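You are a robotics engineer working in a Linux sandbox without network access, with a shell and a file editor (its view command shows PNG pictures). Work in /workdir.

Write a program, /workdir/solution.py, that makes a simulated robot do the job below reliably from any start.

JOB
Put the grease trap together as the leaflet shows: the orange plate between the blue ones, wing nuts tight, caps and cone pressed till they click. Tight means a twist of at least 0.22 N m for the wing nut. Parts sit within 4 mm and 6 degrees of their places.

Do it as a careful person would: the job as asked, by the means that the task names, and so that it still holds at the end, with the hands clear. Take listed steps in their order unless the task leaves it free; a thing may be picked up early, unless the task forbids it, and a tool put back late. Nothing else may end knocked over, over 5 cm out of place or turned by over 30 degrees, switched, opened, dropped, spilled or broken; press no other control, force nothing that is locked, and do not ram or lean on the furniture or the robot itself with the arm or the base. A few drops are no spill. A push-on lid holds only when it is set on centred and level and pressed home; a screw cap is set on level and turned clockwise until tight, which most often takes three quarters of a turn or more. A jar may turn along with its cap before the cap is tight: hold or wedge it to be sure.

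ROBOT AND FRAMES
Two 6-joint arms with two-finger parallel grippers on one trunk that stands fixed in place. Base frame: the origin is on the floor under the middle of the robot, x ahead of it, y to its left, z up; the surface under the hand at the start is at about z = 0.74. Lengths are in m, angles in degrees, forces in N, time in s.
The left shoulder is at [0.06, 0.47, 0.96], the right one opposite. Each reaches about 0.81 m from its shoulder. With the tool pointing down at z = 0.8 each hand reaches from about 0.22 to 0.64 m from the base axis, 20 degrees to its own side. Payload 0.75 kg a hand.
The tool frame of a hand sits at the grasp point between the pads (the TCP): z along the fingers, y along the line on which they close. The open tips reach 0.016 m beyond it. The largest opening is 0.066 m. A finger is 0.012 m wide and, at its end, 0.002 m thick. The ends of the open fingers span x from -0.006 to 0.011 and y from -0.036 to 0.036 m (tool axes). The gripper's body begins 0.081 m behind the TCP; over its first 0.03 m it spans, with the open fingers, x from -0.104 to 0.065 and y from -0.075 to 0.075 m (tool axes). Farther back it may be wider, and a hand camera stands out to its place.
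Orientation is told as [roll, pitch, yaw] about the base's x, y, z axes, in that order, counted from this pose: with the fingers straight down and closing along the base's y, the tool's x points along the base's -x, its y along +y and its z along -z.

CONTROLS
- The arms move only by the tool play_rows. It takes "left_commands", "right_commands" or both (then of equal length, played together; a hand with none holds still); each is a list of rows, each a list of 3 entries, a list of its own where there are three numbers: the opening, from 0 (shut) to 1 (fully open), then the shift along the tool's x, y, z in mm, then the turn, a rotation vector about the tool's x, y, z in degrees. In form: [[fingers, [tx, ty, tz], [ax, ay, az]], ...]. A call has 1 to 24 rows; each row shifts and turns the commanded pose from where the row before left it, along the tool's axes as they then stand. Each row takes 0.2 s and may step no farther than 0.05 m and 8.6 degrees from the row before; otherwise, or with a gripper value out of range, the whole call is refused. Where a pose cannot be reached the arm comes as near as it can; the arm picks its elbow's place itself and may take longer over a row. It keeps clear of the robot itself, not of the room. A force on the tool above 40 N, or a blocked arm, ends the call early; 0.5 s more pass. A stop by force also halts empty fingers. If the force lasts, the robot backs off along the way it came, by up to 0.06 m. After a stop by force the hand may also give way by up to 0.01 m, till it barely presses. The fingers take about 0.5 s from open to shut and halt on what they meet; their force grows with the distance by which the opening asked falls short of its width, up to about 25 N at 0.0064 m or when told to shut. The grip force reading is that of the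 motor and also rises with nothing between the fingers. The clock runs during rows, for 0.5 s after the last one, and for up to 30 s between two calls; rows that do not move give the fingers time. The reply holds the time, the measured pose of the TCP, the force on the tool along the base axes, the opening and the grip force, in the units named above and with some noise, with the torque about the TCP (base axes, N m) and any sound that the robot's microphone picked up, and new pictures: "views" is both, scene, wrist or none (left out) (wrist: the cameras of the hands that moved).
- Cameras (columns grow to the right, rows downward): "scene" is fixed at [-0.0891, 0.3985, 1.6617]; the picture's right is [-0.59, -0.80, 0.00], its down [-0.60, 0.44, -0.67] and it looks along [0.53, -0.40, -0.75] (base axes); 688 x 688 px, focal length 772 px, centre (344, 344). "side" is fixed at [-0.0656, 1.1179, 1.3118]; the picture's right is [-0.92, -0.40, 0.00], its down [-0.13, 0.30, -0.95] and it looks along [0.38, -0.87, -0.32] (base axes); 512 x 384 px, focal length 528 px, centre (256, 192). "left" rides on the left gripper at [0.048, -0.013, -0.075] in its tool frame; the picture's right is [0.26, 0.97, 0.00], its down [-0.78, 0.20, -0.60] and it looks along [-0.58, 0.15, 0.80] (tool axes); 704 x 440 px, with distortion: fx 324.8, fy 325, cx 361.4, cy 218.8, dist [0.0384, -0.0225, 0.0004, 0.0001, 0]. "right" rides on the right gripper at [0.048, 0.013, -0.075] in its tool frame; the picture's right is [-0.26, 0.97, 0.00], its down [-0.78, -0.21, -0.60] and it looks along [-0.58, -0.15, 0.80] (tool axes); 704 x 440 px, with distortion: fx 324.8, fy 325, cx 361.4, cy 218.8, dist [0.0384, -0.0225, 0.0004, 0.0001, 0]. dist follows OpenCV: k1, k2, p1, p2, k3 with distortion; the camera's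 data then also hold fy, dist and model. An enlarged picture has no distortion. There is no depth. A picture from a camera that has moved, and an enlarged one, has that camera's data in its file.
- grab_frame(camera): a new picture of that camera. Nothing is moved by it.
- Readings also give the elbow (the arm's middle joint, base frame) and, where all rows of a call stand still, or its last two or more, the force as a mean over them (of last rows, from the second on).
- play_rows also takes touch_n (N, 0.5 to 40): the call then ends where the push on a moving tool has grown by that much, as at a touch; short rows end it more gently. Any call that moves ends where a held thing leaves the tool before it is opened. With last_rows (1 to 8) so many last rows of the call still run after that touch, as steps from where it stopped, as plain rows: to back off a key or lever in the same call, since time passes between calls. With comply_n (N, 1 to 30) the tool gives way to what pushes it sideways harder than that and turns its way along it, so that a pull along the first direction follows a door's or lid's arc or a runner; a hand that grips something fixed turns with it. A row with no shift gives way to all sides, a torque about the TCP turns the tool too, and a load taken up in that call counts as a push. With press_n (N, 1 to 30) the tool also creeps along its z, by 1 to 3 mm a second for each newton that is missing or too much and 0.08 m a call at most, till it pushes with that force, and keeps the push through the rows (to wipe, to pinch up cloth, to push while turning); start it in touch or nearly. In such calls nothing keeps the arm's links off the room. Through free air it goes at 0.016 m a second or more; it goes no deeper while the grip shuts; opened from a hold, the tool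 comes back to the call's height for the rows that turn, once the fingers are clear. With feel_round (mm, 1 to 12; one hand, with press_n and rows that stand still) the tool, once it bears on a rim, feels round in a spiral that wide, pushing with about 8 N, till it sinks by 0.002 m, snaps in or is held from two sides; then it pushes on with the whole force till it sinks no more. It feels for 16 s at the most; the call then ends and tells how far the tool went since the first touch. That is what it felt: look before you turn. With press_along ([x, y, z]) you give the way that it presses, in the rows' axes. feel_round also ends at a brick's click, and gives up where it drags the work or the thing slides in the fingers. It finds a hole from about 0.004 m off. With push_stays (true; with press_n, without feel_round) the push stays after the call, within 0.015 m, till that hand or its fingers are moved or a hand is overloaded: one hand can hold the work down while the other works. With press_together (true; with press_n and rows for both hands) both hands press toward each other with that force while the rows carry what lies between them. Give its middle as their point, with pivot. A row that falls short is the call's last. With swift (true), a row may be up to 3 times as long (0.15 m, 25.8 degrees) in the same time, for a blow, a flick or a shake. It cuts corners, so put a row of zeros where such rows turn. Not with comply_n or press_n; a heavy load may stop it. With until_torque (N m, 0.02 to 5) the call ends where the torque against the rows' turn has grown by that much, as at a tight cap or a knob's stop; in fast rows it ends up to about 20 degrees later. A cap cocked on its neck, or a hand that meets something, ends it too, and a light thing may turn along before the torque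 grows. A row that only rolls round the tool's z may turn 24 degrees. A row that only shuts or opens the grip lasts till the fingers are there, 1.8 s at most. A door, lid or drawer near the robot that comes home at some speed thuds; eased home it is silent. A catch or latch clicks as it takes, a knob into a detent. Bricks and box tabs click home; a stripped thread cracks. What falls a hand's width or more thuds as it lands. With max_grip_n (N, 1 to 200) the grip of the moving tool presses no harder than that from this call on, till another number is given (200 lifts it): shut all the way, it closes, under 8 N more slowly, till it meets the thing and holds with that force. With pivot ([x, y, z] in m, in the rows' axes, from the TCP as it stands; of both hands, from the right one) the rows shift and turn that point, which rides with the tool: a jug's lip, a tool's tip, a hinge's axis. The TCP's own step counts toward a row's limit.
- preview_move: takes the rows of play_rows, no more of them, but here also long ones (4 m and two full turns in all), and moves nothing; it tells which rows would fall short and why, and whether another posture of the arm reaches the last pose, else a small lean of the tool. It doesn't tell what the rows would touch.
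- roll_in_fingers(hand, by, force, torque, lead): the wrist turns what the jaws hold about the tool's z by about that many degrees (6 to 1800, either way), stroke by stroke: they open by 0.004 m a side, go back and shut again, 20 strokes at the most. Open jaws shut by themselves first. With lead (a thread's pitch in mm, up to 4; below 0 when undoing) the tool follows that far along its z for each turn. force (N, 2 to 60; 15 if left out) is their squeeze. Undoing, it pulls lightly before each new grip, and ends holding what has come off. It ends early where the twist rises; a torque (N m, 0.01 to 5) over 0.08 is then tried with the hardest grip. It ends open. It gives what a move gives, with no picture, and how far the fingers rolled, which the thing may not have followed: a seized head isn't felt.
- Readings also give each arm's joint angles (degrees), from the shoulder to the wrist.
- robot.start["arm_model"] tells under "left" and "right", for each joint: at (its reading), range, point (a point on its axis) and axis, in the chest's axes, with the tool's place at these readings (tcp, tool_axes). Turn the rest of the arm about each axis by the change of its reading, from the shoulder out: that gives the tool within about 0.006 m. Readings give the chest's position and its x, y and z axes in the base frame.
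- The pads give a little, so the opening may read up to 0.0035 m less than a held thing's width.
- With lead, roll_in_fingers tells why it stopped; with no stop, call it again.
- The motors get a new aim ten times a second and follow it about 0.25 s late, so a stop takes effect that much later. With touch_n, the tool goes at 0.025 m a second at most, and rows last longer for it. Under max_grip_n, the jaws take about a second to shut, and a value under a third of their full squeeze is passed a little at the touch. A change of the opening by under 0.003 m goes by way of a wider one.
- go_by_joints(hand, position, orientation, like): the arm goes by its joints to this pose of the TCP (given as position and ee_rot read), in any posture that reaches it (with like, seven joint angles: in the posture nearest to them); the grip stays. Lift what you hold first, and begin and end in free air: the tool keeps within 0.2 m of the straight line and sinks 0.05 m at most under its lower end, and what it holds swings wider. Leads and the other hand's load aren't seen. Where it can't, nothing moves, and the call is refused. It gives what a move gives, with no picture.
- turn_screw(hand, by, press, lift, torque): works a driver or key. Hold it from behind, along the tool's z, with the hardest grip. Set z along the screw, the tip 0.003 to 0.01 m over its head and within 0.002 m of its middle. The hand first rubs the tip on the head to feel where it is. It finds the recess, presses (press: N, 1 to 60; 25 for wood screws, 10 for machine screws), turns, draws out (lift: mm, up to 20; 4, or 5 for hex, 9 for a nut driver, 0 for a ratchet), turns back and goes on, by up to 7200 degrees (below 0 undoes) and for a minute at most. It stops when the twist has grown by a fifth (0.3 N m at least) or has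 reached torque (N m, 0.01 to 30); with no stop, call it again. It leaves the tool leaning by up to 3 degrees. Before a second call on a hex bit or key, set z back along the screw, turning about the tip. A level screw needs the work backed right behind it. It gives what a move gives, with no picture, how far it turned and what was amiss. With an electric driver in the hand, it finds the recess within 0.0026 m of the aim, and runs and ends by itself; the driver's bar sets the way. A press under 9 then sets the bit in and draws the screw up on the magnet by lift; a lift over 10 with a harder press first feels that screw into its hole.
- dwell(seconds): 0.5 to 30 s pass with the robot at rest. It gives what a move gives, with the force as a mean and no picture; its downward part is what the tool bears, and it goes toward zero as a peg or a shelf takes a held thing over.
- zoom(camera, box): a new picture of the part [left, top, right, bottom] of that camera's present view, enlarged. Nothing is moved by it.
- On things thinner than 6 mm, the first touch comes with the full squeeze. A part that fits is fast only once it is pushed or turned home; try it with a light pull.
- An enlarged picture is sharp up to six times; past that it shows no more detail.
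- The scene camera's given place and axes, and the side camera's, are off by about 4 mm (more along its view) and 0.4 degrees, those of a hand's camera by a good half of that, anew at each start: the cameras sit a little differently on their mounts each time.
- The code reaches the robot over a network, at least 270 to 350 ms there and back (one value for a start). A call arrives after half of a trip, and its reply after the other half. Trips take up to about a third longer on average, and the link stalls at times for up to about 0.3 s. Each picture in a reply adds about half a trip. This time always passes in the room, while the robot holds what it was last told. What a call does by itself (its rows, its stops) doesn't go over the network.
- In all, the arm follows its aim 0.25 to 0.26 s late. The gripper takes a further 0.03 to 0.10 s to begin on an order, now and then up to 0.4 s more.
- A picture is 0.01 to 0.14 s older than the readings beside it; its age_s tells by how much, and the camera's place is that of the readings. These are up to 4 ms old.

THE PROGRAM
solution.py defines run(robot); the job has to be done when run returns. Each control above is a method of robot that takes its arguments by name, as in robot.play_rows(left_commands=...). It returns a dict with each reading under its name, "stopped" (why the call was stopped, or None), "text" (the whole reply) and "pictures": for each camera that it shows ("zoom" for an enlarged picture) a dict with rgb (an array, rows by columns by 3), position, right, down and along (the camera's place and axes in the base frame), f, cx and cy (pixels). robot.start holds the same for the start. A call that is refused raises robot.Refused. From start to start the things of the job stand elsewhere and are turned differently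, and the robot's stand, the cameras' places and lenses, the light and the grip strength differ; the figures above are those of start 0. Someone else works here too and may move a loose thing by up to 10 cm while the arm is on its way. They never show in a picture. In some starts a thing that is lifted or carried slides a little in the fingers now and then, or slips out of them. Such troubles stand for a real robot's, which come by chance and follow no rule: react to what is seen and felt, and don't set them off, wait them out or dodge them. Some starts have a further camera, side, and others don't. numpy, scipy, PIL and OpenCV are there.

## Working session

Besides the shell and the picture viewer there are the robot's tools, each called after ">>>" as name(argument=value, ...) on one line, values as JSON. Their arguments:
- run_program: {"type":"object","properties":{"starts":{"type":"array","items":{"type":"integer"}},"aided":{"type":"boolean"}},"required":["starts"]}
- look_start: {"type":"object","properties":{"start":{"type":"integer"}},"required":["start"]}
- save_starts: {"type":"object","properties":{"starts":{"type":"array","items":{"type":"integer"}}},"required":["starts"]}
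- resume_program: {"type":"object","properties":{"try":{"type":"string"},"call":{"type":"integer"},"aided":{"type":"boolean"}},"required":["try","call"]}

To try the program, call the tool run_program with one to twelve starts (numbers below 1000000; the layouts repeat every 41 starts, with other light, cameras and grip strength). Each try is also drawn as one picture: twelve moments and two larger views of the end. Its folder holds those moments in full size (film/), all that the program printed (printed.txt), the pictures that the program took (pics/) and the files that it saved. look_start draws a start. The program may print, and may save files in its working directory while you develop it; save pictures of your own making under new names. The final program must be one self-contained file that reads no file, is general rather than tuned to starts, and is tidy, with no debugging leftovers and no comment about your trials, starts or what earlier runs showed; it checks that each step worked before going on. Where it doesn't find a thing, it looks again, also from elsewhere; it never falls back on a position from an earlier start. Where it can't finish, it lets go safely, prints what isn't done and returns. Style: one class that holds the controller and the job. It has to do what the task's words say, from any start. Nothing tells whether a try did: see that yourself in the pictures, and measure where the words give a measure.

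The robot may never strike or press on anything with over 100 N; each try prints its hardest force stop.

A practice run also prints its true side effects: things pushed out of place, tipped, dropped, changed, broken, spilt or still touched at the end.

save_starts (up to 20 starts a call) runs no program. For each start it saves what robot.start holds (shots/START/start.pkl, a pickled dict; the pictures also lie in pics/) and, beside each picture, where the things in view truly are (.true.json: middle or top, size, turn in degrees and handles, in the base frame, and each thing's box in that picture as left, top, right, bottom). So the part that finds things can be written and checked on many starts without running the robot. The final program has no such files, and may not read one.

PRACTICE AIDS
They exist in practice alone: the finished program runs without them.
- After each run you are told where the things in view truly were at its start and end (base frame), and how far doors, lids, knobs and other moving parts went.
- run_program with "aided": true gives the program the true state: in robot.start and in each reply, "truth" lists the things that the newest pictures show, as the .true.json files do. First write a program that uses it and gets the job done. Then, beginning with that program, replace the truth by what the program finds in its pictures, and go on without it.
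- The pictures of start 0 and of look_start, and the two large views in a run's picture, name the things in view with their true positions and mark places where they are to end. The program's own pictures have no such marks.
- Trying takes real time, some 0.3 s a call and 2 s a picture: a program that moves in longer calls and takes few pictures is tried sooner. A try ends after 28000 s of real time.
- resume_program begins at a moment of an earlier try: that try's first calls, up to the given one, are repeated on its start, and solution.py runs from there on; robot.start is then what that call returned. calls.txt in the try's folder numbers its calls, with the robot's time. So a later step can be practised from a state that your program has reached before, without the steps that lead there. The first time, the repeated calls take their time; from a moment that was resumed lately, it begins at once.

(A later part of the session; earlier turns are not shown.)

```bash
cd /workdir && cut -c1-175 runs/023_start1/log.txt | sed -n 1,190p
```

```text
[172 t417 r0] TAKE basket left tilt 0 cost 0.2
[174 t420 r9]  drive r 25 to [ 0.25 -0.54  0.96] miss [-2.67  2.39  2.78] [-0.2 -1.   0.1] F [ 4.5 -1.9  1.6] op 65.6 {'rest': 2}
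[175 t424 r14]  drive l 16 to [0.43 0.3  0.86] miss [ 0.4  -1.57  3.45] [-0.2 -0.1 -0.1] F [ 1.2 -0.9  3.9] op 66.2 {'rest': 2}
[176 t424 r16] picture v041_left.jpg
[176 t424 r16]    tank       ok  m0.70 n241 s3 step [0.26 0.95 0.55] [-0.19  0.19 -0.17] | est-true [ 8.47 -6.06  0.55] yaw -0 lean 0.0/0
[176 t424 r17]    rack       ok  m0.74 n248 s1 step [-0.03 -0.92 -0.22] [-0.07 -0.02 -0.02] | est-true [ 9.22 -5.69  0.22] yaw -0 lean 0.0/0
[176 t424 r17]    basket     ok  m0.75 n397 s19 step [-0.24 -1.16 -1.04] [-0.51  0.07 -0.03] | est-true [ 8.43 -4.62 -0.41] yaw 0 lean 0.4/0
[177 t427 r20]  drive l  4 to [0.43 0.3  0.83] miss [ 0.82 -1.4  -0.68] [-0.5 -0.3 -0.1] F [ 0.3 -0.6  3.5] op 26.1 
[178 t429 r21]  drive l  3 to [0.43 0.3  0.81] miss [-0.25  0.01  0.05] [0.1 0.3 0. ] F [ 1.8 -1.4  4.4] op 26.1 
[179 t430 r23]  opening 0 [11.2]
[180 t432 r27]  drive l  4 to [0.43 0.3  0.84] miss [-0.88  1.15 -2.35] [0.3 0.3 0. ] F [-0.4  0.1 -6.9] op 11.2 {'rest': 2}
[181 t432 r29] picture v042_left.jpg
[181 t432 r29]    tank       BAD m0.86 n25 s0 step [-0.03 -0.23  0.61] [-0.08 -0.01 -0.03] | est-true [ 8.33 -5.15  0.58] yaw -0 lean 0.0/0
[181 t432 r30]    rack       ok  m0.77 n196 s0 step [-0.04 -0.53  0.6 ] [ 0.03 -0.05 -0.1 ] | est-true [ 9.23 -5.59  0.3 ] yaw -0 lean 0.0/0
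[181 t432 r30]    basket     ok  m0.73 n316 s1 step [-0.51  0.94  0.25] [-0.13  0.17 -0.05] | est-true [ 8.75 -5.08  0.5 ] yaw 0 lean 0.9/0
[181 t432 r30] INSERT basket
[182 t439 r39]  drive l 21 to [0.39 0.11 0.94] miss [ 1.07  0.23 -0.13] [-0.2 -0.1 -0.2] F [ 0.8 -0.4  2. ] op 11.2 {'rest': 2}
[183 t439 r42] picture v043_left.jpg
[183 t439 r42]    lid        ok  m0.75 n128 s1 step [0.85 0.42 1.26] [-0.06 -0.17  0.04] | est-true [ 9.09 -5.57  0.46] yaw -0 lean 0.0/0
[183 t439 r42]    rack       ok  m0.82 n125 s1 step [-0.24 -0.37 -0.88] [-0.    0.04  0.07] | est-true [ 9.24 -5.59  0.28] yaw -0 lean 0.0/0
[183 t439 r42]    tank       ok  m0.70 n52 s7 step [ 0.45 -0.84 -0.75] [-0.17  0.1   0.  ] | est-true [ 8.49 -5.74  0.42] yaw -0 lean 0.0/0
[183 t439 r43]    basket     ok  m0.71 n317 s1 step [ 0.07 -0.04 -0.22] [-0.12  0.03 -0.01] | est-true [ 8.58 -5.65  0.89] yaw 0 lean 0.2/1
[184 t442 r46]  drive l  1 to [0.39 0.11 0.94] miss [0.3  1.52 0.67] [-0.1  0.1 -0.1] F [ 2.3 -2.9  2.4] op 11.2 
[185 t442 r48] picture v044_scene.jpg
[185 t442 r48]    tank       ok  m0.71 n80 s3 step [0.07 0.52 0.38] [-0.01 -0.03  0.08] | est-true [ 8.58 -5.53  0.5 ] yaw -0 lean 0.0/0
[185 t442 r48]    basket     ok  m0.82 n115 s19 step [-0.68 -1.29  1.33] [ 0.3  -0.16 -0.08] | est-true [ 9.02 -3.58  1.72] yaw -1 lean 0.2/1
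[186 t442 r51] picture v045_left.jpg
[186 t442 r51]    lid        ok  m0.74 n123 s1 step [-0.41 -0.06  0.36] [ 0.04 -0.03 -0.05] | est-true [ 9.07 -5.52  0.46] yaw -0 lean 0.0/0
[186 t442 r51]    rack       ok  m0.82 n124 s1 step [0.21 0.08 0.42] [ 0.02 -0.06  0.02] | est-true [ 9.24 -5.51  0.35] yaw -0 lean 0.0/0
[186 t442 r52]    tank       ok  m0.71 n55 s9 step [-0.19 -0.66  0.  ] [-0.21  0.1   0.  ] | est-true [ 8.52 -5.95  0.47] yaw -0 lean 0.0/0
[186 t442 r52]    basket     ok  m0.70 n317 s2 step [ 0.06  0.14 -0.24] [-0.09  0.08  0.05] | est-true [ 8.51 -5.61  1.36] yaw -0 lean 0.1/1
[187 t445 r55]  drive l  1 to [0.39 0.11 0.94] miss [ 0.58 -0.04  3.03] [-0.  -0.2  0.1] F [ 3.1 -3.5  1.2] op 11.2 
[188 t446 r58]  drive l  1 to [0.39 0.11 0.93] miss [-0.72 -0.53 -0.12] [-0.3  0.1  0.1] F [ 1.1 -0.4  1.2] op 11.2 
[189 t448 r60]  drive l  1 to [0.39 0.11 0.93] miss [-0.11  0.59  0.89] [ 0.  -0.1 -0. ] F [ 1.3 -1.2  2.8] op 11.2 
[190 t449 r62]  drive l  1 to [0.39 0.11 0.93] miss [ 0.39  0.11 -0.33] [ 0.  -0.1 -0. ] F [ 0.  -0.2  2.6] op 11.2 {'free': False}
[191 t450 r64]  drive l  1 to [0.39 0.11 0.93] miss [-0.11  0.52 -0.35] [ 0.  -0.1  0.1] F [ 1.5 -1.2  2.8] op 11.2 {'free': False}
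[192 t452 r66]  drive l  1 to [0.39 0.11 0.92] miss [0.19 0.33 0.34] [ 0.  -0.1  0.1] F [-0.8 -0.7  3.1] op 11.2 {'free': False}
[193 t453 r68]  drive l  1 to [0.39 0.11 0.92] miss [-0.31  0.44  0.12] [ 0.  -0.1  0.1] F [ 0.5 -1.3  2.5] op 11.2 {'free': False}
[194 t454 r71]  drive l  1 to [0.39 0.11 0.92] miss [-0.11  0.45 -0.11] [ 0.  -0.1  0.1] F [ 1.3 -0.3  3.5] op 11.2 {'free': False}
[195 t456 r73]  drive l  1 to [0.39 0.11 0.91] miss [-0.01  0.29 -0.26] [ 0.  -0.1  0.1] F [ 1.1 -0.3  2.5] op 11.2 {'free': False}
[196 t457 r75]  drive l  1 to [0.39 0.11 0.9 ] miss [-0.11  0.42  0.08] [ 0.  -0.1  0. ] F [ 1.3 -0.8  3.1] op 11.2 {'free': False}
[197 t458 r78]  drive l  1 to [0.39 0.11 0.89] miss [-0.61  0.65 -0.17] [-0.  -0.1  0. ] F [ 1.7 -0.8  3.9] op 11.2 {'free': False}
[198 t459 r80]  drive l  1 to [0.39 0.11 0.88] miss [-0.61  0.48  0.08] [-0.  -0.1  0. ] F [ 0.7 -0.5  2.7] op 11.2 {'free': False}
[199 t461 r82]  drive l  1 to [0.39 0.11 0.88] miss [-0.21  0.01  0.02] [-0.  -0.1  0. ] F [ 1.1 -0.7  2.9] op 11.2 {'free': False}
[200 t462 r84]  drive l  1 to [0.39 0.11 0.87] miss [-0.21 -0.36 -0.74] [-0.  -0.1  0. ] F [-0.5 -1.   3.6] op 11.2 {'free': False}
[201 t463 r86]  drive l  1 to [0.39 0.11 0.86] miss [ 0.08 -0.33 -0.59] [-0.1 -0.1  0. ] F [ 0.3 -0.6  3.2] op 11.2 {'free': False}
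[202 t464 r88]  drive l  1 to [0.39 0.11 0.86] miss [-0.12 -0.42 -0.82] [-0.1 -0.1  0. ] F [ 1.  -1.1  3.1] op 11.2 {'free': False}
[203 t466 r90]  drive l  1 to [0.39 0.11 0.85] miss [ 0.27 -0.52  1.45] [-0.3 -0.3 -0.1] F [ 2.5 -1.6  6.2] op 11.4 {'free': False}
[204 t467 r92]  drive l  1 to [0.39 0.11 0.85] miss [ 0.67 -0.72  4.22] [-0.4 -0.4 -0.1] F [-0.3  1.8  9.3] op 11.4 {'free': False}
[205 t468 r95]  drive l  1 to [0.39 0.11 0.85] miss [ 0.97 -0.91  6.98] [-0.6 -0.6 -0.1] F [ 2.  -1.1 17. ] op 11.4 {'free': False}
[205 t468 r95] RESTS 0.0011529917471791995
[206 t470 r97]  drive l  1 to [0.39 0.11 0.85] miss [0.  0.  0.3] [ 0.  -0.   0.1] F [ 3.9 -3.6  0. ] op 11.4 {'free': False}
[207 t471 r99]  opening 20.4 [20.5]
[208 t473 r101]  drive l  5 to [0.39 0.11 0.88] miss [ 0.09 -0.69 -2.31] [-0.   0.2  0. ] F [ 0.2 -0.6 -4.7] op 20.5 
[209 t475 r104]  drive l  3 to [0.39 0.11 0.9 ] miss [ 0.91 -0.07 -0.36] [0.2 0.1 0. ] F [ 1.1 -0.7 -4.6] op 65.8 {'rest': 2}
[210 t475 r106] picture v046_left.jpg
[210 t475 r106]    tank       ok  m0.76 n343 s2 step [ 0.5  -0.65  0.94] [-0.12 -0.2   0.04] | est-true [ 8.51 -5.96  0.49] yaw -0 lean 0.0/0
[210 t475 r106]    lid        ok  m0.75 n46 s2 step [-0.72  0.05 -0.88] [ 0.03  0.   -0.07] | est-true [ 9.05 -5.48  0.41] yaw -0 lean 0.0/0
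[210 t475 r106]    rack       ok  m0.90 n41 s2 step [-0.38  0.37 -0.6 ] [ 0.01  0.05 -0.01] | est-true [ 9.23 -5.44  0.37] yaw -0 lean 0.0/0
[210 t475 r107]    basket     ok  m0.81 n399 s6 step [ 1.64 -2.85 -1.93] [-1.48 -0.18  0.16] | est-true [ 8.81 -6.36 -2.49] yaw -0 lean 1.5/0
[211 t478 r110] CHECKPOINT basket
[211 t478 r111] TAKE baffle in left tilt 35 cost 4.5
[212 t484 r117]  drive l 18 to [0.65 0.18 0.91] miss [-0.86 -1.41  0.38] [-0.4 -0.2 -0.2] F [-12.2   8.2  -0.8] op 65.8 {'rest': 2}
[213 t484 r119] picture v047_left.jpg
[213 t484 r120]    rack       ok  m0.80 n139 s7 step [-1.26  3.56 -1.38] [0.43 0.31 0.26] | est-true [ 9.17 -5.4   0.34] yaw -0 lean 0.0/0
[213 t484 r120]    baffle in  ok  m0.76 n100 s2 step [ 0.02 -0.05 -0.46] [-0.   -0.12  0.24] | est-true [ 9.19 -5.62 -0.52] yaw -0 lean 0.4/0
[214 t487 r123]  drive l  4 to [0.65 0.18 0.88] miss [-0.57  0.75 -1.08] [-0.2  0.2 -0.2] F [ 1.9 -2.4  3.2] op 25.8 
[215 t489 r125]  drive l  2 to [0.65 0.18 0.86] miss [-0.41  1.28 -0.51] [0.2 0.1 0.5] F [-1.1  1.   1.5] op 25.8 
[216 t490 r127]  drive l  1 to [0.65 0.18 0.86] miss [-0.08 -0.14 -0.1 ] [-0.1 -0.1  0.2] F [ 2.  -1.6 -1.9] op 25.8 
[217 t491 r128]  opening 0 [11.0]
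[218 t494 r134]  drive l  8 to [0.65 0.18 0.92] miss [-0.05  0.8  -2.02] [-0.   0.5  0. ] F [ 8.6 -4.4 -4.7] op 11.0 {'rest': 2}
[219 t494 r136] picture v048_left.jpg
[219 t494 r137]    rack       ok  m0.81 n171 s2 step [-0.3  -1.24  0.21] [-0.1   0.07 -0.09] | est-true [ 9.2  -3.43  0.34] yaw -0 lean 0.0/0
[219 t494 r137]    baffle in  ok  m0.87 n170 s1 step [-0.4   0.92 -0.5 ] [0.64 0.47 0.25] | est-true [ 9.33 -4.2  -0.55] yaw -0 lean 0.8/1
[219 t494 r137] INSERT baffle in
[220 t502 r148]  drive l 22 to [0.37 0.07 0.98] miss [-0.66 -1.15  4.18] [-0.6 -0.4 -0.2] F [ 0.  -0.5  2.1] op 10.9 {'rest': 2}
[221 t502 r150] picture v049_left.jpg
[221 t502 r150]    rack       ok  m0.78 n402 s2 step [ 0.27 -1.36  1.39] [-0.24 -0.23  0.09] | est-true [ 9.17 -3.43  0.35] yaw -0 lean 0.0/0
[221 t502 r151]    tank       ok  m0.74 n311 s13 step [-0.04  1.95 -0.12] [ 0.09  0.36 -0.16] | est-true [ 8.55 -5.94  0.52] yaw -0 lean 0.1/0
[221 t502 r151]    baffle in  ok  m0.83 n174 s1 step [ 0.07  0.02 -0.02] [-0.04 -0.12  0.14] | est-true [ 8.59 -5.48  0.54] yaw 1 lean 0.6/1
[222 t504 r154]  drive l  1 to [0.37 0.07 0.98] miss [ 0.12 -0.66  0.26] [ 0.  -0.2  0.1] F [0.4 0.5 2.1] op 10.9 
[223 t504 r157] picture v050_scene.jpg
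[223 t504 r157]    tank       ok  m0.75 n147 s6 step [ 0.06  0.39 -0.45] [ 0.06 -0.04 -0.06] | est-true [ 8.55 -5.81  0.44] yaw -0 lean 0.0/0
[223 t504 r157]    baffle in  ok  m0.79 n261 s2 step [-0.49 -0.01 -0.35] [-0.15 -0.2  -0.01] | est-true [ 8.73 -5.43  0.09] yaw 1 lean 0.3/0
[224 t504 r160] picture v051_left.jpg
[224 t504 r160]    rack       ok  m0.75 n392 s3 step [-0.08 -0.71 -0.23] [-0.03  0.01  0.04] | est-true [ 9.13 -3.39  0.37] yaw -0 lean 0.0/0
[224 t504 r161]    tank       ok  m0.73 n338 s3 step [ 0.12  0.24 -0.06] [-0.05  0.1   0.11] | est-true [ 8.54 -5.78  0.42] yaw -0 lean 0.1/0
[224 t504 r161]    baffle in  ok  m0.83 n175 s1 step [0.02 0.02 0.04] [-0.   -0.02  0.13] | est-true [ 8.64 -5.11  0.29] yaw -0 lean 0.2/0
[225 t508 r165]  drive l  1 to [0.37 0.07 0.98] miss [ 0.6   0.75 -0.63] [-0.3  0.   0.1] F [ 1.3 -2.6  2.3] op 10.9 
[226 t509 r167]  drive l  1 to [0.37 0.07 0.98] miss [0.61 0.45 1.76] [-0.3  0.   0. ] F [-2.3  1.5  1.1] op 10.9 
[227 t510 r169]  drive l  1 to [0.37 0.07 0.97] miss [-0.49  0.09  0.28] [ 0.1 -0.2 -0.2] F [ 1.7 -1.3  3.5] op 10.9 
[228 t512 r172]  drive l  1 to [0.37 0.07 0.97] miss [-0.48 -0.39  0.23] [ 0.3  0.1 -0.3] F [-1.6  0.   2.6] op 10.9 {'free': False}
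[229 t513 r174]  drive l  1 to [0.37 0.07 0.97] miss [-0.33 -0.37 -0.24] [ 0.2  0.1 -0.2] F [-0.6 -0.5  3.2] op 10.9 {'free': False}
[230 t514 r176]  drive l  1 to [0.37 0.07 0.97] miss [-0.3  -0.56  0.8 ] [ 0.2  0.1 -0.1] F [-0.5 -0.5  3.8] op 10.9 {'free': False}
[231 t515 r178]  drive l  1 to [0.37 0.07 0.96] miss [ 0.06 -0.93  0.24] [ 0.1  0.1 -0.1] F [ 0.1 -1.1  3. ] op 10.9 {'free': False}
[232 t517 r180]  drive l  1 to [0.37 0.07 0.96] miss [-0.11 -0.12  0.77] [0.  0.1 0.1] F [ 2.3 -6.3  1.6] op 10.9 {'free': False}
[233 t518 r182]  drive l  1 to [0.37 0.07 0.95] miss [ 0.1  -0.77  0.57] [ 0.1  0.3 -0.2] F [ 0.4 -1.3  3.3] op 10.9 {'free': False}
[234 t519 r184]  drive l  1 to [0.37 0.07 0.94] miss [ 0.34 -1.01  0.19] [ 0.1  0.2 -0.2] F [-0.1 -1.5  3.7] op 10.9 {'free': False}
[235 t520 r186]  drive l  1 to [0.37 0.07 0.94] miss [ 0.09 -0.46  0.42] [ 0.   0.2 -0.1] F [ 0.2 -1.1  3.9] op 10.9 {'free': False}
[236 t522 r188]  drive l  1 to [0.37 0.07 0.93] miss [-0.15  0.28 -0.23] [ 0.1  0.2 -0.1] F [ 1.2 -1.4  4.4] op 10.9 {'free': False}
[237 t523 r190]  drive l  1 to [0.37 0.07 0.92] miss [ 0.29 -0.28  0.49] [ 0.1  0.  -0.1] F [ 0.5 -1.1  3.8] op 10.9 {'free': False}
[238 t524 r192]  drive l  1 to [0.37 0.07 0.91] miss [0.03 0.36 0.42] [ 0.1  0.1 -0. ] F [ 0.5 -1.3  2.9] op 10.9 {'free': False}
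[239 t526 r195]  drive l  1 to [0.37 0.07 0.91] miss [ 0.49 -0.    0.35] [ 0.1 -0.1 -0.1] F [ 0.9 -1.6  1.9] op 10.9 {'free': False}
[240 t527 r197]  drive l  1 to [0.37 0.07 0.9 ] miss [ 0.53 -0.38  0.96] [ 0.1 -0.1 -0.1] F [ 0.8 -0.7  3.3] op 10.9 {'free': False}
[241 t528 r199]  drive l  1 to [0.37 0.07 0.89] miss [ 0.52 -0.65  1.28] [0.2 0.1 0.1] F [ 0.3 -0.3  3. ] op 10.9 {'free': False}
[242 t530 r201]  drive l  1 to [0.37 0.07 0.88] miss [ 0.7  -0.52  0.74] [ 0.1 -0.1  0.2] F [-0.1 -1.3  4. ] op 10.9 {'free': False}
[243 t531 r203]  drive l  1 to [0.37 0.07 0.87] miss [ 1.03 -0.7   1.03] [ 0.1 -0.   0.1] F [ 1.3 -0.7  3.6] op 10.9 {'free': False}
[244 t532 r205]  drive l  1 to [0.37 0.07 0.87] miss [ 0.41 -0.4   0.43] [ 0.1 -0.1  0. ] F [ 0.3 -1.7  3.1] op 10.9 {'free': False}
[245 t533 r207]  drive l  1 to [0.37 0.07 0.86] miss [ 0.25 -0.49 -0.46] [ 0.3  0.  -0.2] F [-0.7  0.6  3.4] op 10.9 {'free': False}
[246 t535 r210]  drive l  1 to [0.37 0.07 0.86] miss [ 0.42 -0.99  1.15] [ 0.  -0.1 -0.3] F [ 0.1 -0.9  5.2] op 10.9 {'free': False}
[247 t536 r212]  drive l  1 to [0.37 0.07 0.86] miss [ 0.74 -1.29  3.96] [ 0.  -0.2 -0.3] F [ 0.4 -0.8  7.7] op 10.9 {'free': False}
[248 t537 r215]  drive l  1 to [0.37 0.07 0.85] miss [ 1.01 -1.51  6.9 ] [-0.1 -0.5 -0.3] F [-3.2  2.4 11.1] op 10.9 {'free': False}
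[248 t537 r215] RESTS -0.0006630980258315322
[249 t538 r218]  drive l  1 to [0.37 0.07 0.86] miss [0.18 0.3  0.4 ] [0.1 0.  0.1] F [-1.8  4.5 -1.2] op 10.9 {'free': False}
[250 t540 r221]  opening 20.0 [19.9]
[251 t542 r224]  drive l  4 to [0.37 0.07 0.88] miss [ 0.28 -1.89  0.41] [-0.2  0.2  0.1] F [ 1.9 -3.5 -4.3] op 19.9 
[252 t544 r226]  drive l  3 to [0.37 0.07 0.91] miss [-0.55  0.57 -0.77] [ 0.3  0.3 -0. ] F [ 0.6 -0.4 -5.1] op 65.5 {'rest': 2}
[253 t544 r228] picture v052_left.jpg
[253 t544 r229]    tank       ok  m0.75 n413 s5 step [ 0.58 -0.46  0.65] [0.14 0.19 0.45] | est-true [ 8.53 -5.79  0.43] yaw -0 lean 0.1/0
[253 t544 r229]    rack       ok  m0.73 n187 s12 step [ 1.6  -2.07  0.79] [-0.15 -0.37 -0.35] | est-true [ 9.16 -3.44  0.38] yaw -0 lean 0.0/0
[253 t544 r229]    baffle in  ok  m0.91 n105 s1 step [0.04 0.17 0.33] [0.23 0.01 0.18] | est-true [ 7.84 -4.62  0.96] yaw -0 lean 0.2/0
[254 t547 r232] CHECKPOINT baffle in
[254 t547 r232] TAKE baffle out left tilt 35 cost 1.9
[255 t552 r238]  drive l 15 to [0.66 0.24 0.91] miss [ 0.87 -1.5  -2.61] [0.1 0.1 0.1] F [-11.7   5.1  -0.2] op 65.5 {'rest': 2}
[256 t552 r240] picture v053_left.jpg
[256 t552 r241]    rack       ok  m0.81 n276 s2 step [-0.57 -0.44 -0.95] [0.06 0.27 0.  ] | est-true [ 9.18 -3.46  0.36] yaw -0 lean 0.0/0
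[256 t552 r241]    baffle out ok  m0.70 n90 s5 step [ 0.1  -0.64 -0.69] [ 0.12 -0.3   0.29] | est-true [ 9.3  -3.73 -0.59] yaw -0 lean 0.4/0
[257 t554 r244]  drive l  3 to [0.66 0.24 0.88] miss [-0.6   1.49 -0.87] [ 0.5 -0.  -0.4] F [ 2.1 -1.1  3.2] op 25.4 
[258 t556 r246]  drive l  3 to [0.66 0.24 0.85] miss [-0.23  0.82 -0.  ] [0.1 0.2 0.3] F [ 1.5 -1.3  2.9] op 25.4 
[259 t558 r247]  opening 0 [10.9]
[260 t560 r252]  drive l  8 to [0.66 0.24 0.91] miss [ 0.21  0.66 -2.77] [-0.3  0.3  0.4] F [ 2.6 -0.5 -6.3] op 10.9 {'rest': 2}
[261 t560 r254] picture v054_left.jpg
[261 t560 r255]    rack       ok  m0.78 n195 s4 step [-0.41 -1.52 -0.23] [-0.14  0.12  0.32] | est-true [ 9.22 -1.48  0.34] yaw -0 lean 0.0/0
[261 t560 r255]    baffle out ok  m0.84 n177 s1 step [ 0.1   0.11 -0.95] [-0.4   0.24 -0.23] | est-true [ 9.04 -2.92 -0.58] yaw 0 lean 1.0/1
[261 t560 r255] INSERT baffle out
[263 t570 r271]  drive l 25 to [ 0.38 -0.03  0.98] miss [0.6  0.51 1.91] [ 0.  -0.3  0.2] F [-0.7 -0.2  2.1] op 10.9 {'rest': 2}
[264 t570 r273] picture v055_left.jpg
[264 t570 r274]    rack       ok  m0.80 n539 s12 step [-0.13 -2.04 -0.08] [-0.24 -0.24  0.48] 
[264 t570 r274]    tank       ok  m0.81 n172 s1 step [-0.86  3.7  -0.23] [ 0.3  -0.23  0.02] | est-true [ 7.67 -2.13  0.37] yaw -0 lean 0.3/0
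[264 t570 r274]    baffle out ok  m0.80 n178 s1 step [-0.02  0.07 -0.06] [-0.01  0.05  0.14] | est-true [ 8.43 -2.44  0.95] yaw -0 lean 0.4/1
[265 t573 r279]  drive l  1 to [ 0.38 -0.03  0.97] miss [-0.46 -0.51 -2.18] [ 0.  -0.1 -0.2] F [ 1.6 -3.4 -3.6] op 10.9 
[266 t573 r281] picture v056_scene.jpg
[266 t573 r281]    tank       ok  m0.66 n192 s6 step [-0.7  -1.09  0.46] [-0.31  0.08  0.06] | est-true [ 7.03 -3.1   0.89] yaw -0 lean 0.1/0
[266 t573 r282]    baffle out ok  m0.76 n247 s18 step [-0.49 -1.44  0.32] [-0.21 -0.54  0.18] | est-true [ 8.27 -4.54  1.05] yaw -0 lean 0.8/1
[267 t573 r285] picture v057_left.jpg
[267 t573 r285]    rack       ok  m0.79 n531 s10 step [ 0.17 -0.56  0.19] [ 0.   -0.21  0.31] | est-true [ 9.1  -1.45  0.36] yaw -0 lean 0.1/0
[267 t573 r286]    tank       ok  m0.75 n199 s4 step [ 0.23 -0.49  0.26] [ 0.05 -0.13  0.05] | est-true [ 6.99 -3.34  1.06] yaw -0 lean 0.1/0
[267 t573 r286]    baffle out ok  m0.82 n179 s2 step [ 0.06  0.23 -0.14] [0.07 0.09 0.06] | est-true [ 7.36 -3.83  2.59] yaw -0 lean 0.6/1
[268 t576 r290]  drive l  1 to [ 0.38 -0.03  0.97] miss [-0.68 -0.19  0.94] [-0.2 -0.3  0. ] F [-4.1 10.2 -1.5] op 10.9 
[269 t578 r292]  drive l  1 to [ 0.38 -0.03  0.97] miss [-0.17 -1.3  -0.39] [-0.1  0.1 -0. ] F [-2.3  4.2  1.7] op 10.9 
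[270 t579 r294]  drive l  1 to [ 0.38 -0.03  0.97] miss [ 0.55 -0.7   1.13] [ 0.  -0.1 -0.1] F [  5.7 -14.9   0.2] op 10.9 
[271 t580 r296]  drive l  1 to [ 0.38 -0.03  0.97] miss [ 0.28  0.1  -1.14] [ 0.2  0.  -0.2] F [  6.  -17.6   0.4] op 10.9 
[272 t582 r299]  drive l  1 to [ 0.38 -0.03  0.96] miss [-0.43  0.19 -1.29] [-0.2  0.2  0.2] F [ 3.7 -9.   1.8] op 10.9 {'free': False}
[273 t583 r301]  drive l  1 to [ 0.38 -0.03  0.96] miss [-0.44  0.19  1.52] [-0.1  0.2  0.3] F [-1.1  4.   1.5] op 10.9 {'free': False}
[274 t584 r303]  drive l  1 to [ 0.38 -0.03  0.96] miss [-0.68  0.09  1.41] [-0.2  0.3  0.1] F [ 1.3 -3.2  2.6] op 10.9 {'free': False}
[275 t586 r305]  drive l  1 to [ 0.38 -0.03  0.96] miss [-0.35 -0.21  3.61] [-0.4  0.2  0.2] F [ 0.2 -2.   3.1] op 10.9 {'free': False}
[276 t587 r307]  drive l  1 to [ 0.38 -0.03  0.95] miss [-0.44 -0.5   3.37] [-0.4  0.2  0.2] F [-0.7 -1.3  3.3] op 10.9 {'free': False}
[277 t588 r309]  drive l  1 to [ 0.38 -0.03  0.95] miss [-0.43  0.1   2.73] [-0.4  0.1  0.1] F [-1.5  1.5  2.1] op 10.9 {'free': False}
[278 t589 r311]  drive l  1 to [ 0.38 -0.03  0.94] miss [-0.33 -0.49  3.26] [-0.3  0.1  0.2] F [-0.7 -0.7  2.9] op 10.9 {'free': False}
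[279 t591 r314]  drive l  1 to [ 0.38 -0.03  0.93] miss [ 0.4  -0.29  4.18] [-0.5  0.1  0.2] F [ 0.5 -1.3  4. ] op 10.9 {'free': False}
[280 t592 r315]  drive l  1 to [ 0.38 -0.03  0.93] miss [ 1.11 -0.38  3.42] [-0.4  0.   0.4] F [-0.4 -1.7  2.8] op 10.9 {'free': False}
[281 t593 r318]  drive l  1 to [ 0.38 -0.03  0.92] miss [ 0.56 -0.48  3.86] [-0.5 -0.   0.3] F [ 0.8 -2.2  3.1] op 10.9 {'free': False}
[282 t594 r320]  drive l  1 to [ 0.38 -0.03  0.91] miss [ 0.57 -0.77  3.91] [-0.4 -0.   0.4] F [ 0.1 -1.3  3.9] op 10.9 {'free': False}
[283 t596 r323]  drive l  1 to [ 0.38 -0.03  0.9 ] miss [ 0.7  -0.96  3.54] [-0.5 -0.1  0.3] F [ 0.1 -1.1  3.3] op 10.9 {'free': False}
[284 t597 r325]  drive l  1 to [ 0.38 -0.03  0.89] miss [ 0.62 -1.05  3.4 ] [-0.4 -0.1  0.4] F [ 0.6 -2.   3.4] op 10.9 {'free': False}
[285 t598 r328]  drive l  1 to [ 0.38 -0.03  0.89] miss [ 0.83 -0.85  4.04] [-0.4 -0.1  0.3] F [ 0.9 -1.4  3.5] op 10.9 {'free': False}
[286 t600 r331]  drive l  1 to [ 0.38 -0.03  0.88] miss [ 0.83 -1.64  4.38] [-0.4 -0.2  0.4] F [-0.3 -1.   3.5] op 10.9 {'free': False}
[287 t601 r334]  drive l  1 to [ 0.38 -0.03  0.87] miss [ 0.58 -1.23  3.34] [-0.4 -0.2  0.3] F [ 0.7 -1.3  3.1] op 10.9 {'free': False}
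[288 t602 r336]  drive l  1 to [ 0.38 -0.03  0.86] miss [ 0.77 -1.72  3.17] [-0.4 -0.1  0.3] F [-0.7 -1.4  3.9] op 10.9 {'free': False}
[289 t604 r339]  drive l  1 to [ 0.38 -0.03  0.86] miss [ 0.61 -1.42  3.37] [-0.4 -0.3  0.3] F [-0.1 -2.4  2.4] op 10.8 {'free': False}
[290 t605 r341]  drive l  1 to [ 0.38 -0.03  0.86] miss [-0.4  -1.13  1.38] [-0.3  0.2  0.2] F [ 0.8 -3.6 -0.9] op 10.9 {'free': False}
[291 t606 r343]  drive l  1 to [ 0.38 -0.03  0.86] miss [ 0.23 -0.92  2.48] [-0.4  0.1  0.1] F [-0.8  0.3  2.6] op 10.9 {'free': False}
[292 t607 r345]  drive l  1 to [ 0.38 -0.03  0.85] miss [ 0.28 -1.32  2.19] [-0.5  0.1  0.2] F [ 0.3 -0.8  3.1] op 10.9 {'free': False}
[293 t609 r347]  drive l  1 to [ 0.38 -0.03  0.85] miss [ 0.49 -1.62  4.79] [-0.5  0.   0.1] F [-0.2 -1.1  4.2] op 10.9 {'free': False}
[294 t610 r350]  drive l  1 to [ 0.38 -0.03  0.85] miss [ 1.15 -2.22  7.27] [-0.6 -0.2 -0.2] F [ 0.1 -2.6  7.3] op 10.9 {'free': False}
[294 t610 r350] RESTS -0.00035959251288519845
[295 t611 r352]  drive l  1 to [ 0.38 -0.03  0.86] miss [0.2  0.1  0.31] [ 0.  -0.1  0.1] F [-0.9 -0.2 -2. ] op 10.9 {'free': False}
[296 t612 r354]  opening 20.0 [20.2]
[297 t614 r357]  drive l  5 to [ 0.38 -0.03  0.88] miss [-0.18 -0.83  0.76] [-0.5  0.2  0.4] F [ 0.2 -1.9 -5.4] op 20.2 
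[298 t616 r359]  drive l  3 to [ 0.38 -0.03  0.91] miss [ 1.29 -0.94  1.15] [0.1 0.  0.3] F [ 0.7 -1.8 -6.4] op 65.8 {'rest': 2}
[299 t616 r361] picture v058_left.jpg
[299 t616 r361]    tank       ok  m0.69 n317 s2 step [ 0.67 -1.15 -0.23] [ 0.01 -0.12 -0.14] | est-true [ 7.02 -3.45  1.01] yaw -0 lean 0.2/0
[299 t616 r361]    rack       ok  m0.70 n38 s1 step [-0.77  0.95  0.23] [ 0.06 -0.02  0.19] | est-true [ 9.1  -1.49  0.35] yaw -0 lean 0.1/0
[299 t616 r362]    baffle out ok  m0.91 n90 s1 step [ 1.5  -0.1   0.19] [ 0.31  0.19 -0.04] | est-true [ 7.41 -2.66  1.31] yaw -0 lean 0.4/0
[300 t619 r364] CHECKPOINT baffle out
[300 t619 r364] TAKE weir left tilt 28 cost 1.1
[301 t624 r370]  drive l 19 to [0.67 0.29 0.91] miss [-0.28  0.45 -2.57] [-0.1  0.2  0.1] F [ 7.6 -2.8 -2.9] op 65.8 {'rest': 2}
[302 t624 r372] picture v059_left.jpg
[302 t624 r373]    rack       ok  m0.78 n348 s5 step [-0.32 -1.1  -1.14] [0.09 0.3  0.36] | est-true [ 9.12 -1.51  0.34] yaw -0 lean 0.1/0
[302 t624 r373]    weir       ok  m0.82 n102 s5 step [-0.01 -0.54 -0.26] [ 0.18 -0.17  0.41] | est-true [ 9.37 -1.42 -0.59] yaw -0 lean 0.0/0
```

```bash
cd /workdir && cut -c1-175 runs/023_start1/log.txt | sed -n '/TAKE pipe/,$p'; grep -E "BAD|SETBACK|RESTS" runs/023_start1/log.txt | cut -c1-170; ls runs/023_start1/*.jpg | tail -8
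```

```text
[347 t694 r500] TAKE pipe right tilt 0 cost 0.0
[350 t707 r516]  drive l 48 to [0.1  0.67 0.96] miss [0.99 2.07 3.22] [ 0.4  0.1 -0.5] F [ 1.7  6.3 -0.5] op 66.1 {'rest': 2}
[351 t710 r520]  drive r 10 to [ 0.33 -0.69  0.88] miss [-1.22 -0.17 -4.27] [ 0.2  0.3 -0. ] F [-5.   3.9  0.7] op 65.6 {'rest': 2}
[352 t710 r522] picture v065_right.jpg
[352 t710 r522]    lid        ok  m0.87 n117 s1 step [-0.46 -0.43 -1.19] [-0.32  0.15  0.03] | est-true [ 9.02 -5.55  0.45] yaw -0 lean 0.0/0
[352 t710 r523]    pipe       ok  m0.58 n306 s2 step [ 0.69  0.1  -0.32] [ 0.28 -0.01 -0.06] | est-true [ 7.07 -5.04  0.61] yaw 54 lean 0.1/0
[352 t710 r523]    cone       ok  m0.93 n85 s0 step [-0.07  0.06  0.16] [ 0.03 -0.03 -0.09] | est-true [ 7.32 -5.38  0.31] yaw 17 lean 0.0/0
[353 t714 r526]  drive r  3 to [ 0.33 -0.69  0.85] miss [ 1.26 -0.98 -0.21] [-0.  -0.2 -0.3] F [ 0.4 -1.2  4.1] op 44.7 
[354 t715 r527]  drive r  2 to [ 0.33 -0.69  0.83] miss [ 0.11 -0.46 -0.27] [-0.1 -0.2  0. ] F [ 1.5 -0.7  3.1] op 44.7 
[355 t717 r529]  opening 0 [30.9]
[356 t719 r534]  drive r  4 to [ 0.33 -0.69  0.86] miss [-1.4   1.5  -1.48] [0.2 0.3 0. ] F [ 0.1 -0.2 -6.5] op 30.9 {'rest': 2}
[357 t719 r536] picture v066_right.jpg
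[357 t719 r536]    lid        ok  m0.88 n107 s1 step [ 0.39 -0.46 -0.49] [-0.04 -0.17 -0.03] | est-true [ 8.92 -5.63  0.4 ] yaw -0 lean 0.0/0
[357 t719 r537]    pipe       ok  m0.59 n317 s1 step [ 0.24  0.51 -0.1 ] [ 0.65 -0.3   0.06] | est-true [ 7.01 -4.48  0.37] yaw 55 lean 0.9/0
[357 t719 r537] INSERT pipe
[359 t731 r557]  drive r 40 to [ 0.38 -0.07  0.96] miss [-0.98  1.56 -3.71] [-0.6 -0.1  0. ] F [-0.2  0.   1.9] op 30.6 {'rest': 2}
[360 t731 r559] picture v067_right.jpg
[360 t731 r559]    rack       ok  m0.75 n267 s3 step [ 1.68 -1.87 -1.62] [-0.2  -0.16 -0.07] 
[360 t731 r560]    tank       ok  m0.62 n248 s11 step [ 0.44  0.41 -1.69] [0.21 0.16 0.25] | est-true [ 7.17 -3.85  1.19] yaw -0 lean 0.2/0
[360 t731 r561]    pipe       ok  m0.69 n314 s0 step [ 0.04 -0.04 -0.08] [-0.08 -0.01 -0.29] | est-true [ 8.02 -5.36  2.12] yaw 48 lean 0.6/0
[361 t736 r568]  drive r  9 to [ 0.39 -0.07  0.87] miss [ 1.37 -1.04 -1.33] [-0.2 -0.   0. ] F [0.8 2.2 2.7] op 30.6 
[362 t738 r570]  drive r  1 to [ 0.39 -0.07  0.87] miss [ 0.27 -1.04 -2.34] [-0.1  0.1 -0. ] F [ 6.   7.8 -3.4] op 30.6 
[363 t738 r573] picture v068_scene.jpg
[363 t738 r573]    lid        ok  m0.97 n36 s0 step [ 0.01 -0.05  0.05] [0.02 0.01 0.01] | est-true [ 8.93 -5.65  0.4 ] yaw -0 lean 0.0/0
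[363 t738 r573]    tank       ok  m0.80 n162 s1 step [ 1.31 -1.65  0.26] [-0.16 -0.27 -0.15] | est-true [ 8.48 -5.49  1.42] yaw -0 lean 0.2/0
[363 t738 r574]    pipe       ok  m0.60 n139 s6 step [-0.94  1.12 -0.56] [-0.03  0.52  0.06] | est-true [ 7.99 -4.95  0.64] yaw 49 lean 0.7/0
[364 t738 r578] picture v069_right.jpg
[364 t738 r579]    rack       ok  m0.74 n189 s4 step [-0.41 -0.11 -1.77] [0.06 0.12 0.13] | est-true [ 9.2  -1.66  0.3 ] yaw -0 lean 0.1/0
[364 t738 r579]    tank       ok  m0.64 n192 s12 step [-0.93  1.36  1.09] [ 0.28  0.44 -0.  ] | est-true [ 7.97 -4.82  2.09] yaw -0 lean 0.0/0
[364 t738 r579]    pipe       ok  m0.69 n313 s0 step [ 0.09  0.04 -0.1 ] [-0.02 -0.05 -0.05] | est-true [ 7.18 -3.98  1.41] yaw 49 lean 0.6/0
[365 t742 r584]  drive r  1 to [ 0.39 -0.07  0.87] miss [-0.78  0.93 -0.03] [-0.1  0.2  0.1] F [ 7.7 10.6 -2.6] op 30.6 
[366 t743 r587]  drive r  1 to [ 0.39 -0.07  0.87] miss [ 0.33 -1.07 -2.1 ] [ 0.1 -0.  -0. ] F [ 2.4  2.8 -2.5] op 30.6 
[367 t745 r590]  drive r  1 to [ 0.39 -0.07  0.86] miss [1.16 0.19 2.1 ] [-0.1 -0.1 -0.1] F [-6.3 -8.4 -0.4] op 30.6 
[368 t746 r592]  drive r  1 to [ 0.39 -0.07  0.86] miss [1.27 0.88 2.08] [-0.  -0.2 -0. ] F [ 4.   4.3 -1. ] op 30.6 
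[369 t747 r595]  drive r  1 to [ 0.39 -0.07  0.86] miss [-1.11 -0.24 -1.64] [ 0.   0.2 -0.1] F [ 7.8  9.2 -1.3] op 30.6 
[370 t748 r597]  drive r  1 to [ 0.39 -0.07  0.86] miss [-0.8  -0.54 -1.64] [-0.   0.1  0.2] F [ 1.8  1.8 -3.4] op 30.6 
[371 t750 r599]  drive r  1 to [ 0.39 -0.07  0.86] miss [-0.39  0.05 -0.26] [0.1 0.  0.2] F [-3.  -4.3 -3.3] op 30.6 
[372 t751 r602]  drive r  1 to [ 0.39 -0.07  0.86] miss [ 0.33 -0.26  0.77] [ 0.1 -0.3  0.2] F [2.  2.7 2.6] op 30.6 {'free': False}
[373 t752 r604]  drive r  1 to [ 0.39 -0.07  0.86] miss [0.64 0.24 1.33] [ 0.2 -0.3  0.2] F [-1.1 -1.9  2. ] op 30.6 {'free': False}
[374 t754 r607]  drive r  1 to [ 0.39 -0.07  0.86] miss [0.44 0.54 2.81] [ 0.3 -0.3  0.1] F [0.4 1.6 4.7] op 30.6 {'free': False}
[375 t755 r610]  drive r  1 to [ 0.39 -0.07  0.85] miss [0.43 0.44 5.41] [ 0.3 -0.3  0.1] F [-0.2 -0.4  9.3] op 30.6 {'free': False}
[376 t755 r613] picture v070_scene.jpg
[376 t755 r613]    lid        ok  m0.97 n36 s0 step [ 0.01 -0.03  0.03] [0.01 0.01 0.01] | est-true [ 8.9  -5.67  0.41] yaw -0 lean 0.0/0
[376 t755 r613]    tank       ok  m0.79 n167 s2 step [ 0.16 -0.15  0.01] [-0.1  -0.08 -0.04] | est-true [ 8.03 -4.9   2.1 ] yaw -0 lean 0.1/0
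[376 t755 r613]    pipe       ok  m0.69 n112 s2 step [-0.26  0.16 -0.  ] [0.05 0.32 0.02] | est-true [ 7.87 -5.02  0.68] yaw 49 lean 0.3/1
[377 t755 r617] picture v071_right.jpg
[377 t755 r617]    rack       ok  m0.73 n118 s5 step [-0.39 -0.03 -1.18] [0.01 0.03 0.24] | est-true [ 9.23 -1.67  0.27] yaw -0 lean 0.1/0
[377 t755 r618]    tank       ok  m0.62 n170 s8 step [-0.37  0.8   0.24] [0.2  0.15 0.05] | est-true [ 7.83 -4.56  2.42] yaw -0 lean 0.0/0
[377 t755 r619]    pipe       ok  m0.70 n318 s1 step [ 0.09  0.04 -0.1 ] [-0.08 -0.04  0.02] | est-true [ 7.28 -4.11  1.59] yaw 49 lean 0.2/1
[378 t760 r626]  drive r  2 to [ 0.39 -0.07  0.87] miss [ 0.17 -0.15 -0.21] [-0.1 -0.2  0.1] F [ 1.9  1.3 -4.7] op 30.6 
[379 t760 r628] picture v072_scene.jpg
[379 t760 r628]    lid        BAD m0.97 n29 s0 step [ 0.01 -0.02  0.02] [0.01 0.01 0.01] | est-true [ 8.88 -5.67  0.41] yaw -0 lean 0.0/0
[379 t760 r629]    tank       ok  m0.79 n172 s2 step [ 0.2  -0.23 -0.06] [-0.04 -0.06 -0.06] | est-true [ 7.88 -4.66  2.38] yaw -0 lean 0.1/0
[379 t760 r629]    pipe       ok  m0.58 n143 s3 step [-0.3   0.36 -0.14] [-0.05  0.28 -0.04] | est-true [ 7.41 -4.54  1.53] yaw 49 lean 0.1/1
[380 t760 r633] picture v073_right.jpg
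[380 t760 r634]    rack       ok  m0.74 n244 s3 step [ 0.13 -0.32 -0.77] [ 0.03 -0.01  0.12] | est-true [ 9.27 -1.68  0.24] yaw -0 lean 0.1/0
[380 t760 r634]    tank       ok  m0.63 n203 s8 step [-0.21  0.37 -0.  ] [0.13 0.37 0.02] | est-true [ 7.78 -4.53  2.5 ] yaw -0 lean 0.0/0
[380 t760 r634]    pipe       ok  m0.70 n313 s1 step [ 0.08 -0.15  0.04] [-0.07 -0.1  -0.04] | est-true [ 7.1  -3.47  1.2 ] yaw 49 lean 0.3/1
[381 t764 r638]  drive r  1 to [ 0.39 -0.07  0.87] miss [-1.27  0.28  0.37] [ 0.1 -0.   0.2] F [ 5.3  7.2 -0.5] op 30.6 
[382 t765 r640]  drive r  1 to [ 0.39 -0.07  0.87] miss [-0.38  0.08  2.55] [ 0.2 -0.1  0. ] F [-6.7 -6.4  0.3] op 30.6 
[383 t766 r643]  drive r  1 to [ 0.39 -0.07  0.87] miss [-0.43 -0.36  0.33] [-0.2  0.1 -0.1] F [-1.9 -1.8  2. ] op 30.6 
[384 t767 r645]  drive r  1 to [ 0.39 -0.07  0.87] miss [ 0.68  0.83 -0.53] [ 0.1 -0.1 -0.1] F [1.9 2.6 0. ] op 30.6 
[385 t769 r647]  drive r  1 to [ 0.39 -0.07  0.87] miss [-0.   -0.39 -0.2 ] [-0.2  0.1 -0.1] F [ 6.8  9.2 -2.8] op 30.6 
[386 t770 r650]  drive r  1 to [ 0.39 -0.07  0.86] miss [0.92 0.11 0.52] [ 0.1 -0.3 -0.1] F [0.6 0.2 3. ] op 30.6 {'free': False}
[387 t771 r653]  drive r  1 to [ 0.39 -0.07  0.86] miss [1.33 0.7  1.5 ] [ 0.1 -0.3 -0.1] F [ 0.7 -0.6  3. ] op 30.6 {'free': False}
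[388 t772 r656]  drive r  1 to [ 0.39 -0.07  0.86] miss [1.33 0.5  2.98] [ 0.1 -0.3 -0.1] F [ 0.  -0.1  5.3] op 30.6 {'free': False}
[389 t774 r659]  drive r  1 to [ 0.39 -0.07  0.85] miss [1.24 1.   5.77] [ 0.2 -0.5 -0.1] F [ 0.3 -0.4  9.2] op 30.6 {'free': False}
[390 t774 r662] picture v074_scene.jpg
[390 t774 r662]    lid        ok  m0.97 n36 s0 step [ 0.01 -0.02  0.03] [0.01 0.01 0.  ] | est-true [ 8.86 -5.69  0.41] yaw -0 lean 0.0/0
[390 t774 r662]    tank       ok  m0.79 n168 s1 step [ 0.15 -0.17 -0.01] [-0.06 -0.07 -0.04] | est-true [ 7.81 -4.57  2.49] yaw -0 lean 0.1/0
[390 t774 r662]    pipe       ok  m0.70 n118 s7 step [-0.56  0.12 -0.07] [-0.1   0.42  0.08] | est-true [ 7.36 -4.29  1.49] yaw 49 lean 0.2/1
[391 t774 r666] picture v075_right.jpg
[391 t774 r666]    rack       ok  m0.72 n125 s5 step [-0.41 -0.08 -1.71] [-0.04  0.1   0.14] | est-true [ 9.3  -1.69  0.22] yaw 0 lean 0.1/0
[391 t774 r667]    tank       ok  m0.62 n180 s5 step [-0.48  0.34  0.06] [0.12 0.05 0.04] | est-true [ 7.7  -4.43  2.64] yaw -0 lean 0.0/0
[391 t774 r668]    pipe       ok  m0.70 n312 s6 step [-0.01 -0.16 -0.03] [-0.3   0.05 -0.03] | est-true [ 6.68 -3.42  1.21] yaw 49 lean 0.2/1
[392 t778 r674]  drive r  2 to [ 0.39 -0.07  0.87] miss [ 0.63 -0.09  0.05] [ 0.1 -0.2  0.1] F [ 1.6  3.  -4.3] op 30.6 
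[393 t778 r677] picture v076_scene.jpg
[393 t778 r677]    lid        BAD m0.97 n27 s0 step [ 0.   -0.02  0.02] [0.01 0.01 0.01] | est-true [ 8.84 -5.69  0.41] yaw -0 lean 0.0/0
[393 t778 r677]    tank       ok  m0.79 n174 s1 step [ 0.17 -0.16 -0.02] [-0.02 -0.06 -0.05] | est-true [ 7.73 -4.49  2.61] yaw -0 lean 0.1/0
[393 t778 r677]    pipe       ok  m0.57 n141 s3 step [-0.16  0.14  0.06] [-0.09  0.3   0.06] | est-true [ 7.85 -4.34  1.19] yaw 49 lean 0.1/1
[394 t778 r682] picture v077_right.jpg
[394 t778 r682]    rack       ok  m0.73 n275 s3 step [-0.02 -0.38 -1.05] [0.04 0.06 0.01] | est-true [ 9.33 -1.7   0.2 ] yaw 0 lean 0.1/0
[394 t778 r682]    tank       ok  m0.64 n200 s3 step [-0.05  0.17  0.1 ] [0.02 0.22 0.02] | est-true [ 7.7  -4.44  2.67] yaw -0 lean 0.1/0
[394 t778 r683]    pipe       ok  m0.68 n317 s3 step [-0.05 -0.22  0.06] [-0.16  0.04 -0.03] | est-true [ 6.85 -3.39  2.19] yaw 49 lean 0.2/1
[395 t782 r687]  drive r  1 to [ 0.39 -0.07  0.87] miss [-0.29 -0.57  0.33] [ 0. -0. -0.] F [-2.9 -3.9  1.8] op 30.6 
[396 t784 r689]  drive r  1 to [ 0.39 -0.07  0.87] miss [-0.07 -0.59  0.41] [-0.1  0.  -0. ] F [-5.5 -6.8  0.9] op 30.6 
[397 t785 r692]  drive r  1 to [ 0.39 -0.07  0.87] miss [ 0.09 -0.75 -3.63] [-0.5  0.4 -0. ] F [-5.3 -6.6 -0.7] op 30.6 
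[398 t786 r694]  drive r  1 to [ 0.39 -0.07  0.87] miss [0.74 0.39 0.94] [ 0.  -0.1 -0. ] F [ 4.   5.3 -3.9] op 30.6 
[399 t788 r697]  drive r  1 to [ 0.39 -0.07  0.87] miss [1.23 0.59 0.11] [ 0.2 -0.2 -0. ] F [ 5.5  6.3 -2.5] op 30.6 
[400 t789 r699]  drive r  1 to [ 0.39 -0.07  0.87] miss [ 0.45 -0.02  0.33] [ 0.  -0.1 -0. ] F [ 4.1  4.5 -2.1] op 30.6 
[401 t790 r702]  drive r  1 to [ 0.39 -0.07  0.86] miss [0.66 0.28 1.34] [ 0.3 -0.3 -0. ] F [1.8 1.3 2.7] op 30.6 {'free': False}
[402 t791 r704]  drive r  1 to [ 0.39 -0.07  0.86] miss [ 0.28 -0.04  1.53] [ 0.1 -0.1 -0. ] F [-2.  -2.2  1.6] op 30.6 {'free': False}
[403 t793 r707]  drive r  1 to [ 0.39 -0.07  0.86] miss [ 0.5  -0.15  0.99] [ 0.1 -0.1 -0. ] F [-3.6 -3.8  0.7] op 30.6 {'free': False}
[404 t794 r710]  drive r  1 to [ 0.39 -0.07  0.85] miss [0.51 0.04 2.29] [ 0.  -0.1 -0. ] F [1.4 2.8 4.5] op 30.6 {'free': False}
[405 t795 r712]  drive r  1 to [ 0.39 -0.07  0.85] miss [ 0.62 -0.07  2.09] [ 0.  -0.1 -0. ] F [1.4 0.9 2. ] op 30.6 {'free': False}
[406 t796 r715]  drive r  1 to [ 0.39 -0.07  0.85] miss [ 0.43 -0.18  1.4 ] [-0.1 -0.1 -0. ] F [0.  1.3 2.4] op 30.6 {'free': False}
[407 t798 r718]  drive r  1 to [ 0.39 -0.07  0.85] miss [0.64 0.31 1.04] [ 0.  -0.1 -0. ] F [1.2 1.  2.3] op 30.6 {'free': False}
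[408 t799 r721]  drive r  1 to [ 0.39 -0.07  0.84] miss [0.45 0.3  1.82] [ 0.1 -0.1 -0. ] F [1.4 2.  2.1] op 30.6 {'free': False}
[409 t800 r724]  drive r  1 to [ 0.39 -0.07  0.84] miss [0.47 0.49 1.69] [ 0.1 -0.1  0. ] F [1.5 0.8 2. ] op 30.6 {'free': False}
[410 t802 r726]  drive r  1 to [ 0.39 -0.07  0.84] miss [0.68 0.48 1.15] [ 0.1 -0.1  0. ] F [0.6 1.9 2.7] op 30.6 {'free': False}
[411 t803 r729]  drive r  1 to [ 0.39 -0.07  0.84] miss [0.68 0.38 3.65] [ 0.1 -0.1  0. ] F [0.9 0.7 9.4] op 30.6 {'free': False}
[412 t804 r732]  drive r  1 to [ 0.39 -0.07  0.83] miss [0.78 0.89 6.53] [ 0.2 -0.2  0. ] F [-0.9 -0.6 12.2] op 30.6 {'free': False}
[412 t804 r732] RESTS -0.0020836154840306875
[413 t805 r735]  drive r  1 to [ 0.39 -0.07  0.84] miss [-0.1 -0.   0.2] [-0. -0. -0.] F [5.  7.4 1.1] op 30.6 {'free': False}
[414 t807 r737]  opening 39.0 [39.3]
[415 t808 r739]  drive r  4 to [ 0.39 -0.07  0.86] miss [0.16 0.08 0.39] [ 0.   0.1 -0. ] F [ 0.7  1.1 -4.3] op 39.3 
[416 t810 r742]  drive r  3 to [ 0.39 -0.07  0.88] miss [ 1.04 -0.46 -0.85] [ 0.1 -0.4 -0. ] F [ 0.5  1.2 -5.3] op 66.1 {'rest': 2}
[417 t810 r744] picture v078_right.jpg
[417 t810 r744]    tank       ok  m0.63 n251 s7 step [-0.17 -0.39 -1.57] [0.05 0.36 0.19] | est-true [ 7.73 -4.48  2.61] yaw -0 lean 0.1/0
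[417 t810 r745]    rack       ok  m0.78 n622 s20 step [ 1.38 -0.71  2.71] [ 0.05 -0.48 -0.06] | est-true [ 9.34 -1.71  0.21] yaw 0 lean 0.1/0
[417 t810 r745]    pipe       ok  m0.63 n291 s11 step [ 1.24  0.46 -1.29] [-0.6  -0.02  0.02] | est-true [ 8.25 -3.98  2.94] yaw 48 lean 0.6/0
[418 t813 r748] CHECKPOINT pipe
[181 t432 r29]    tank       BAD m0.86 n25 s0 step [-0.03 -0.23  0.61] [-0.08 -0.01 -0.03] | est-true [ 8.33 -5.15  0.58] yaw -0 lean 0.0/0
[205 t468 r95] RESTS 0.0011529917471791995
[248 t537 r215] RESTS -0.0006630980258315322
[294 t610 r350] RESTS -0.00035959251288519845
[341 t685 r484] RESTS 0.0023810930453723733
[379 t760 r628]    lid        BAD m0.97 n29 s0 step [ 0.01 -0.02  0.02] [0.01 0.01 0.01] | est-true [ 8.88 -5.67  0.41] yaw -0 lean 0.0/0
[393 t778 r677]    lid        BAD m0.97 n27 s0 step [ 0.   -0.02  0.02] [0.01 0.01 0.01] | est-true [ 8.84 -5.69  0.41] yaw -0 lean 0.0/0
[412 t804 r732] RESTS -0.0020836154840306875
runs/023_start1/v071_right.jpg
runs/023_start1/v072_scene.jpg
runs/023_start1/v073_right.jpg
runs/023_start1/v074_scene.jpg
runs/023_start1/v075_right.jpg
runs/023_start1/v076_scene.jpg
runs/023_start1/v077_right.jpg
runs/023_start1/v078_right.jpg
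```

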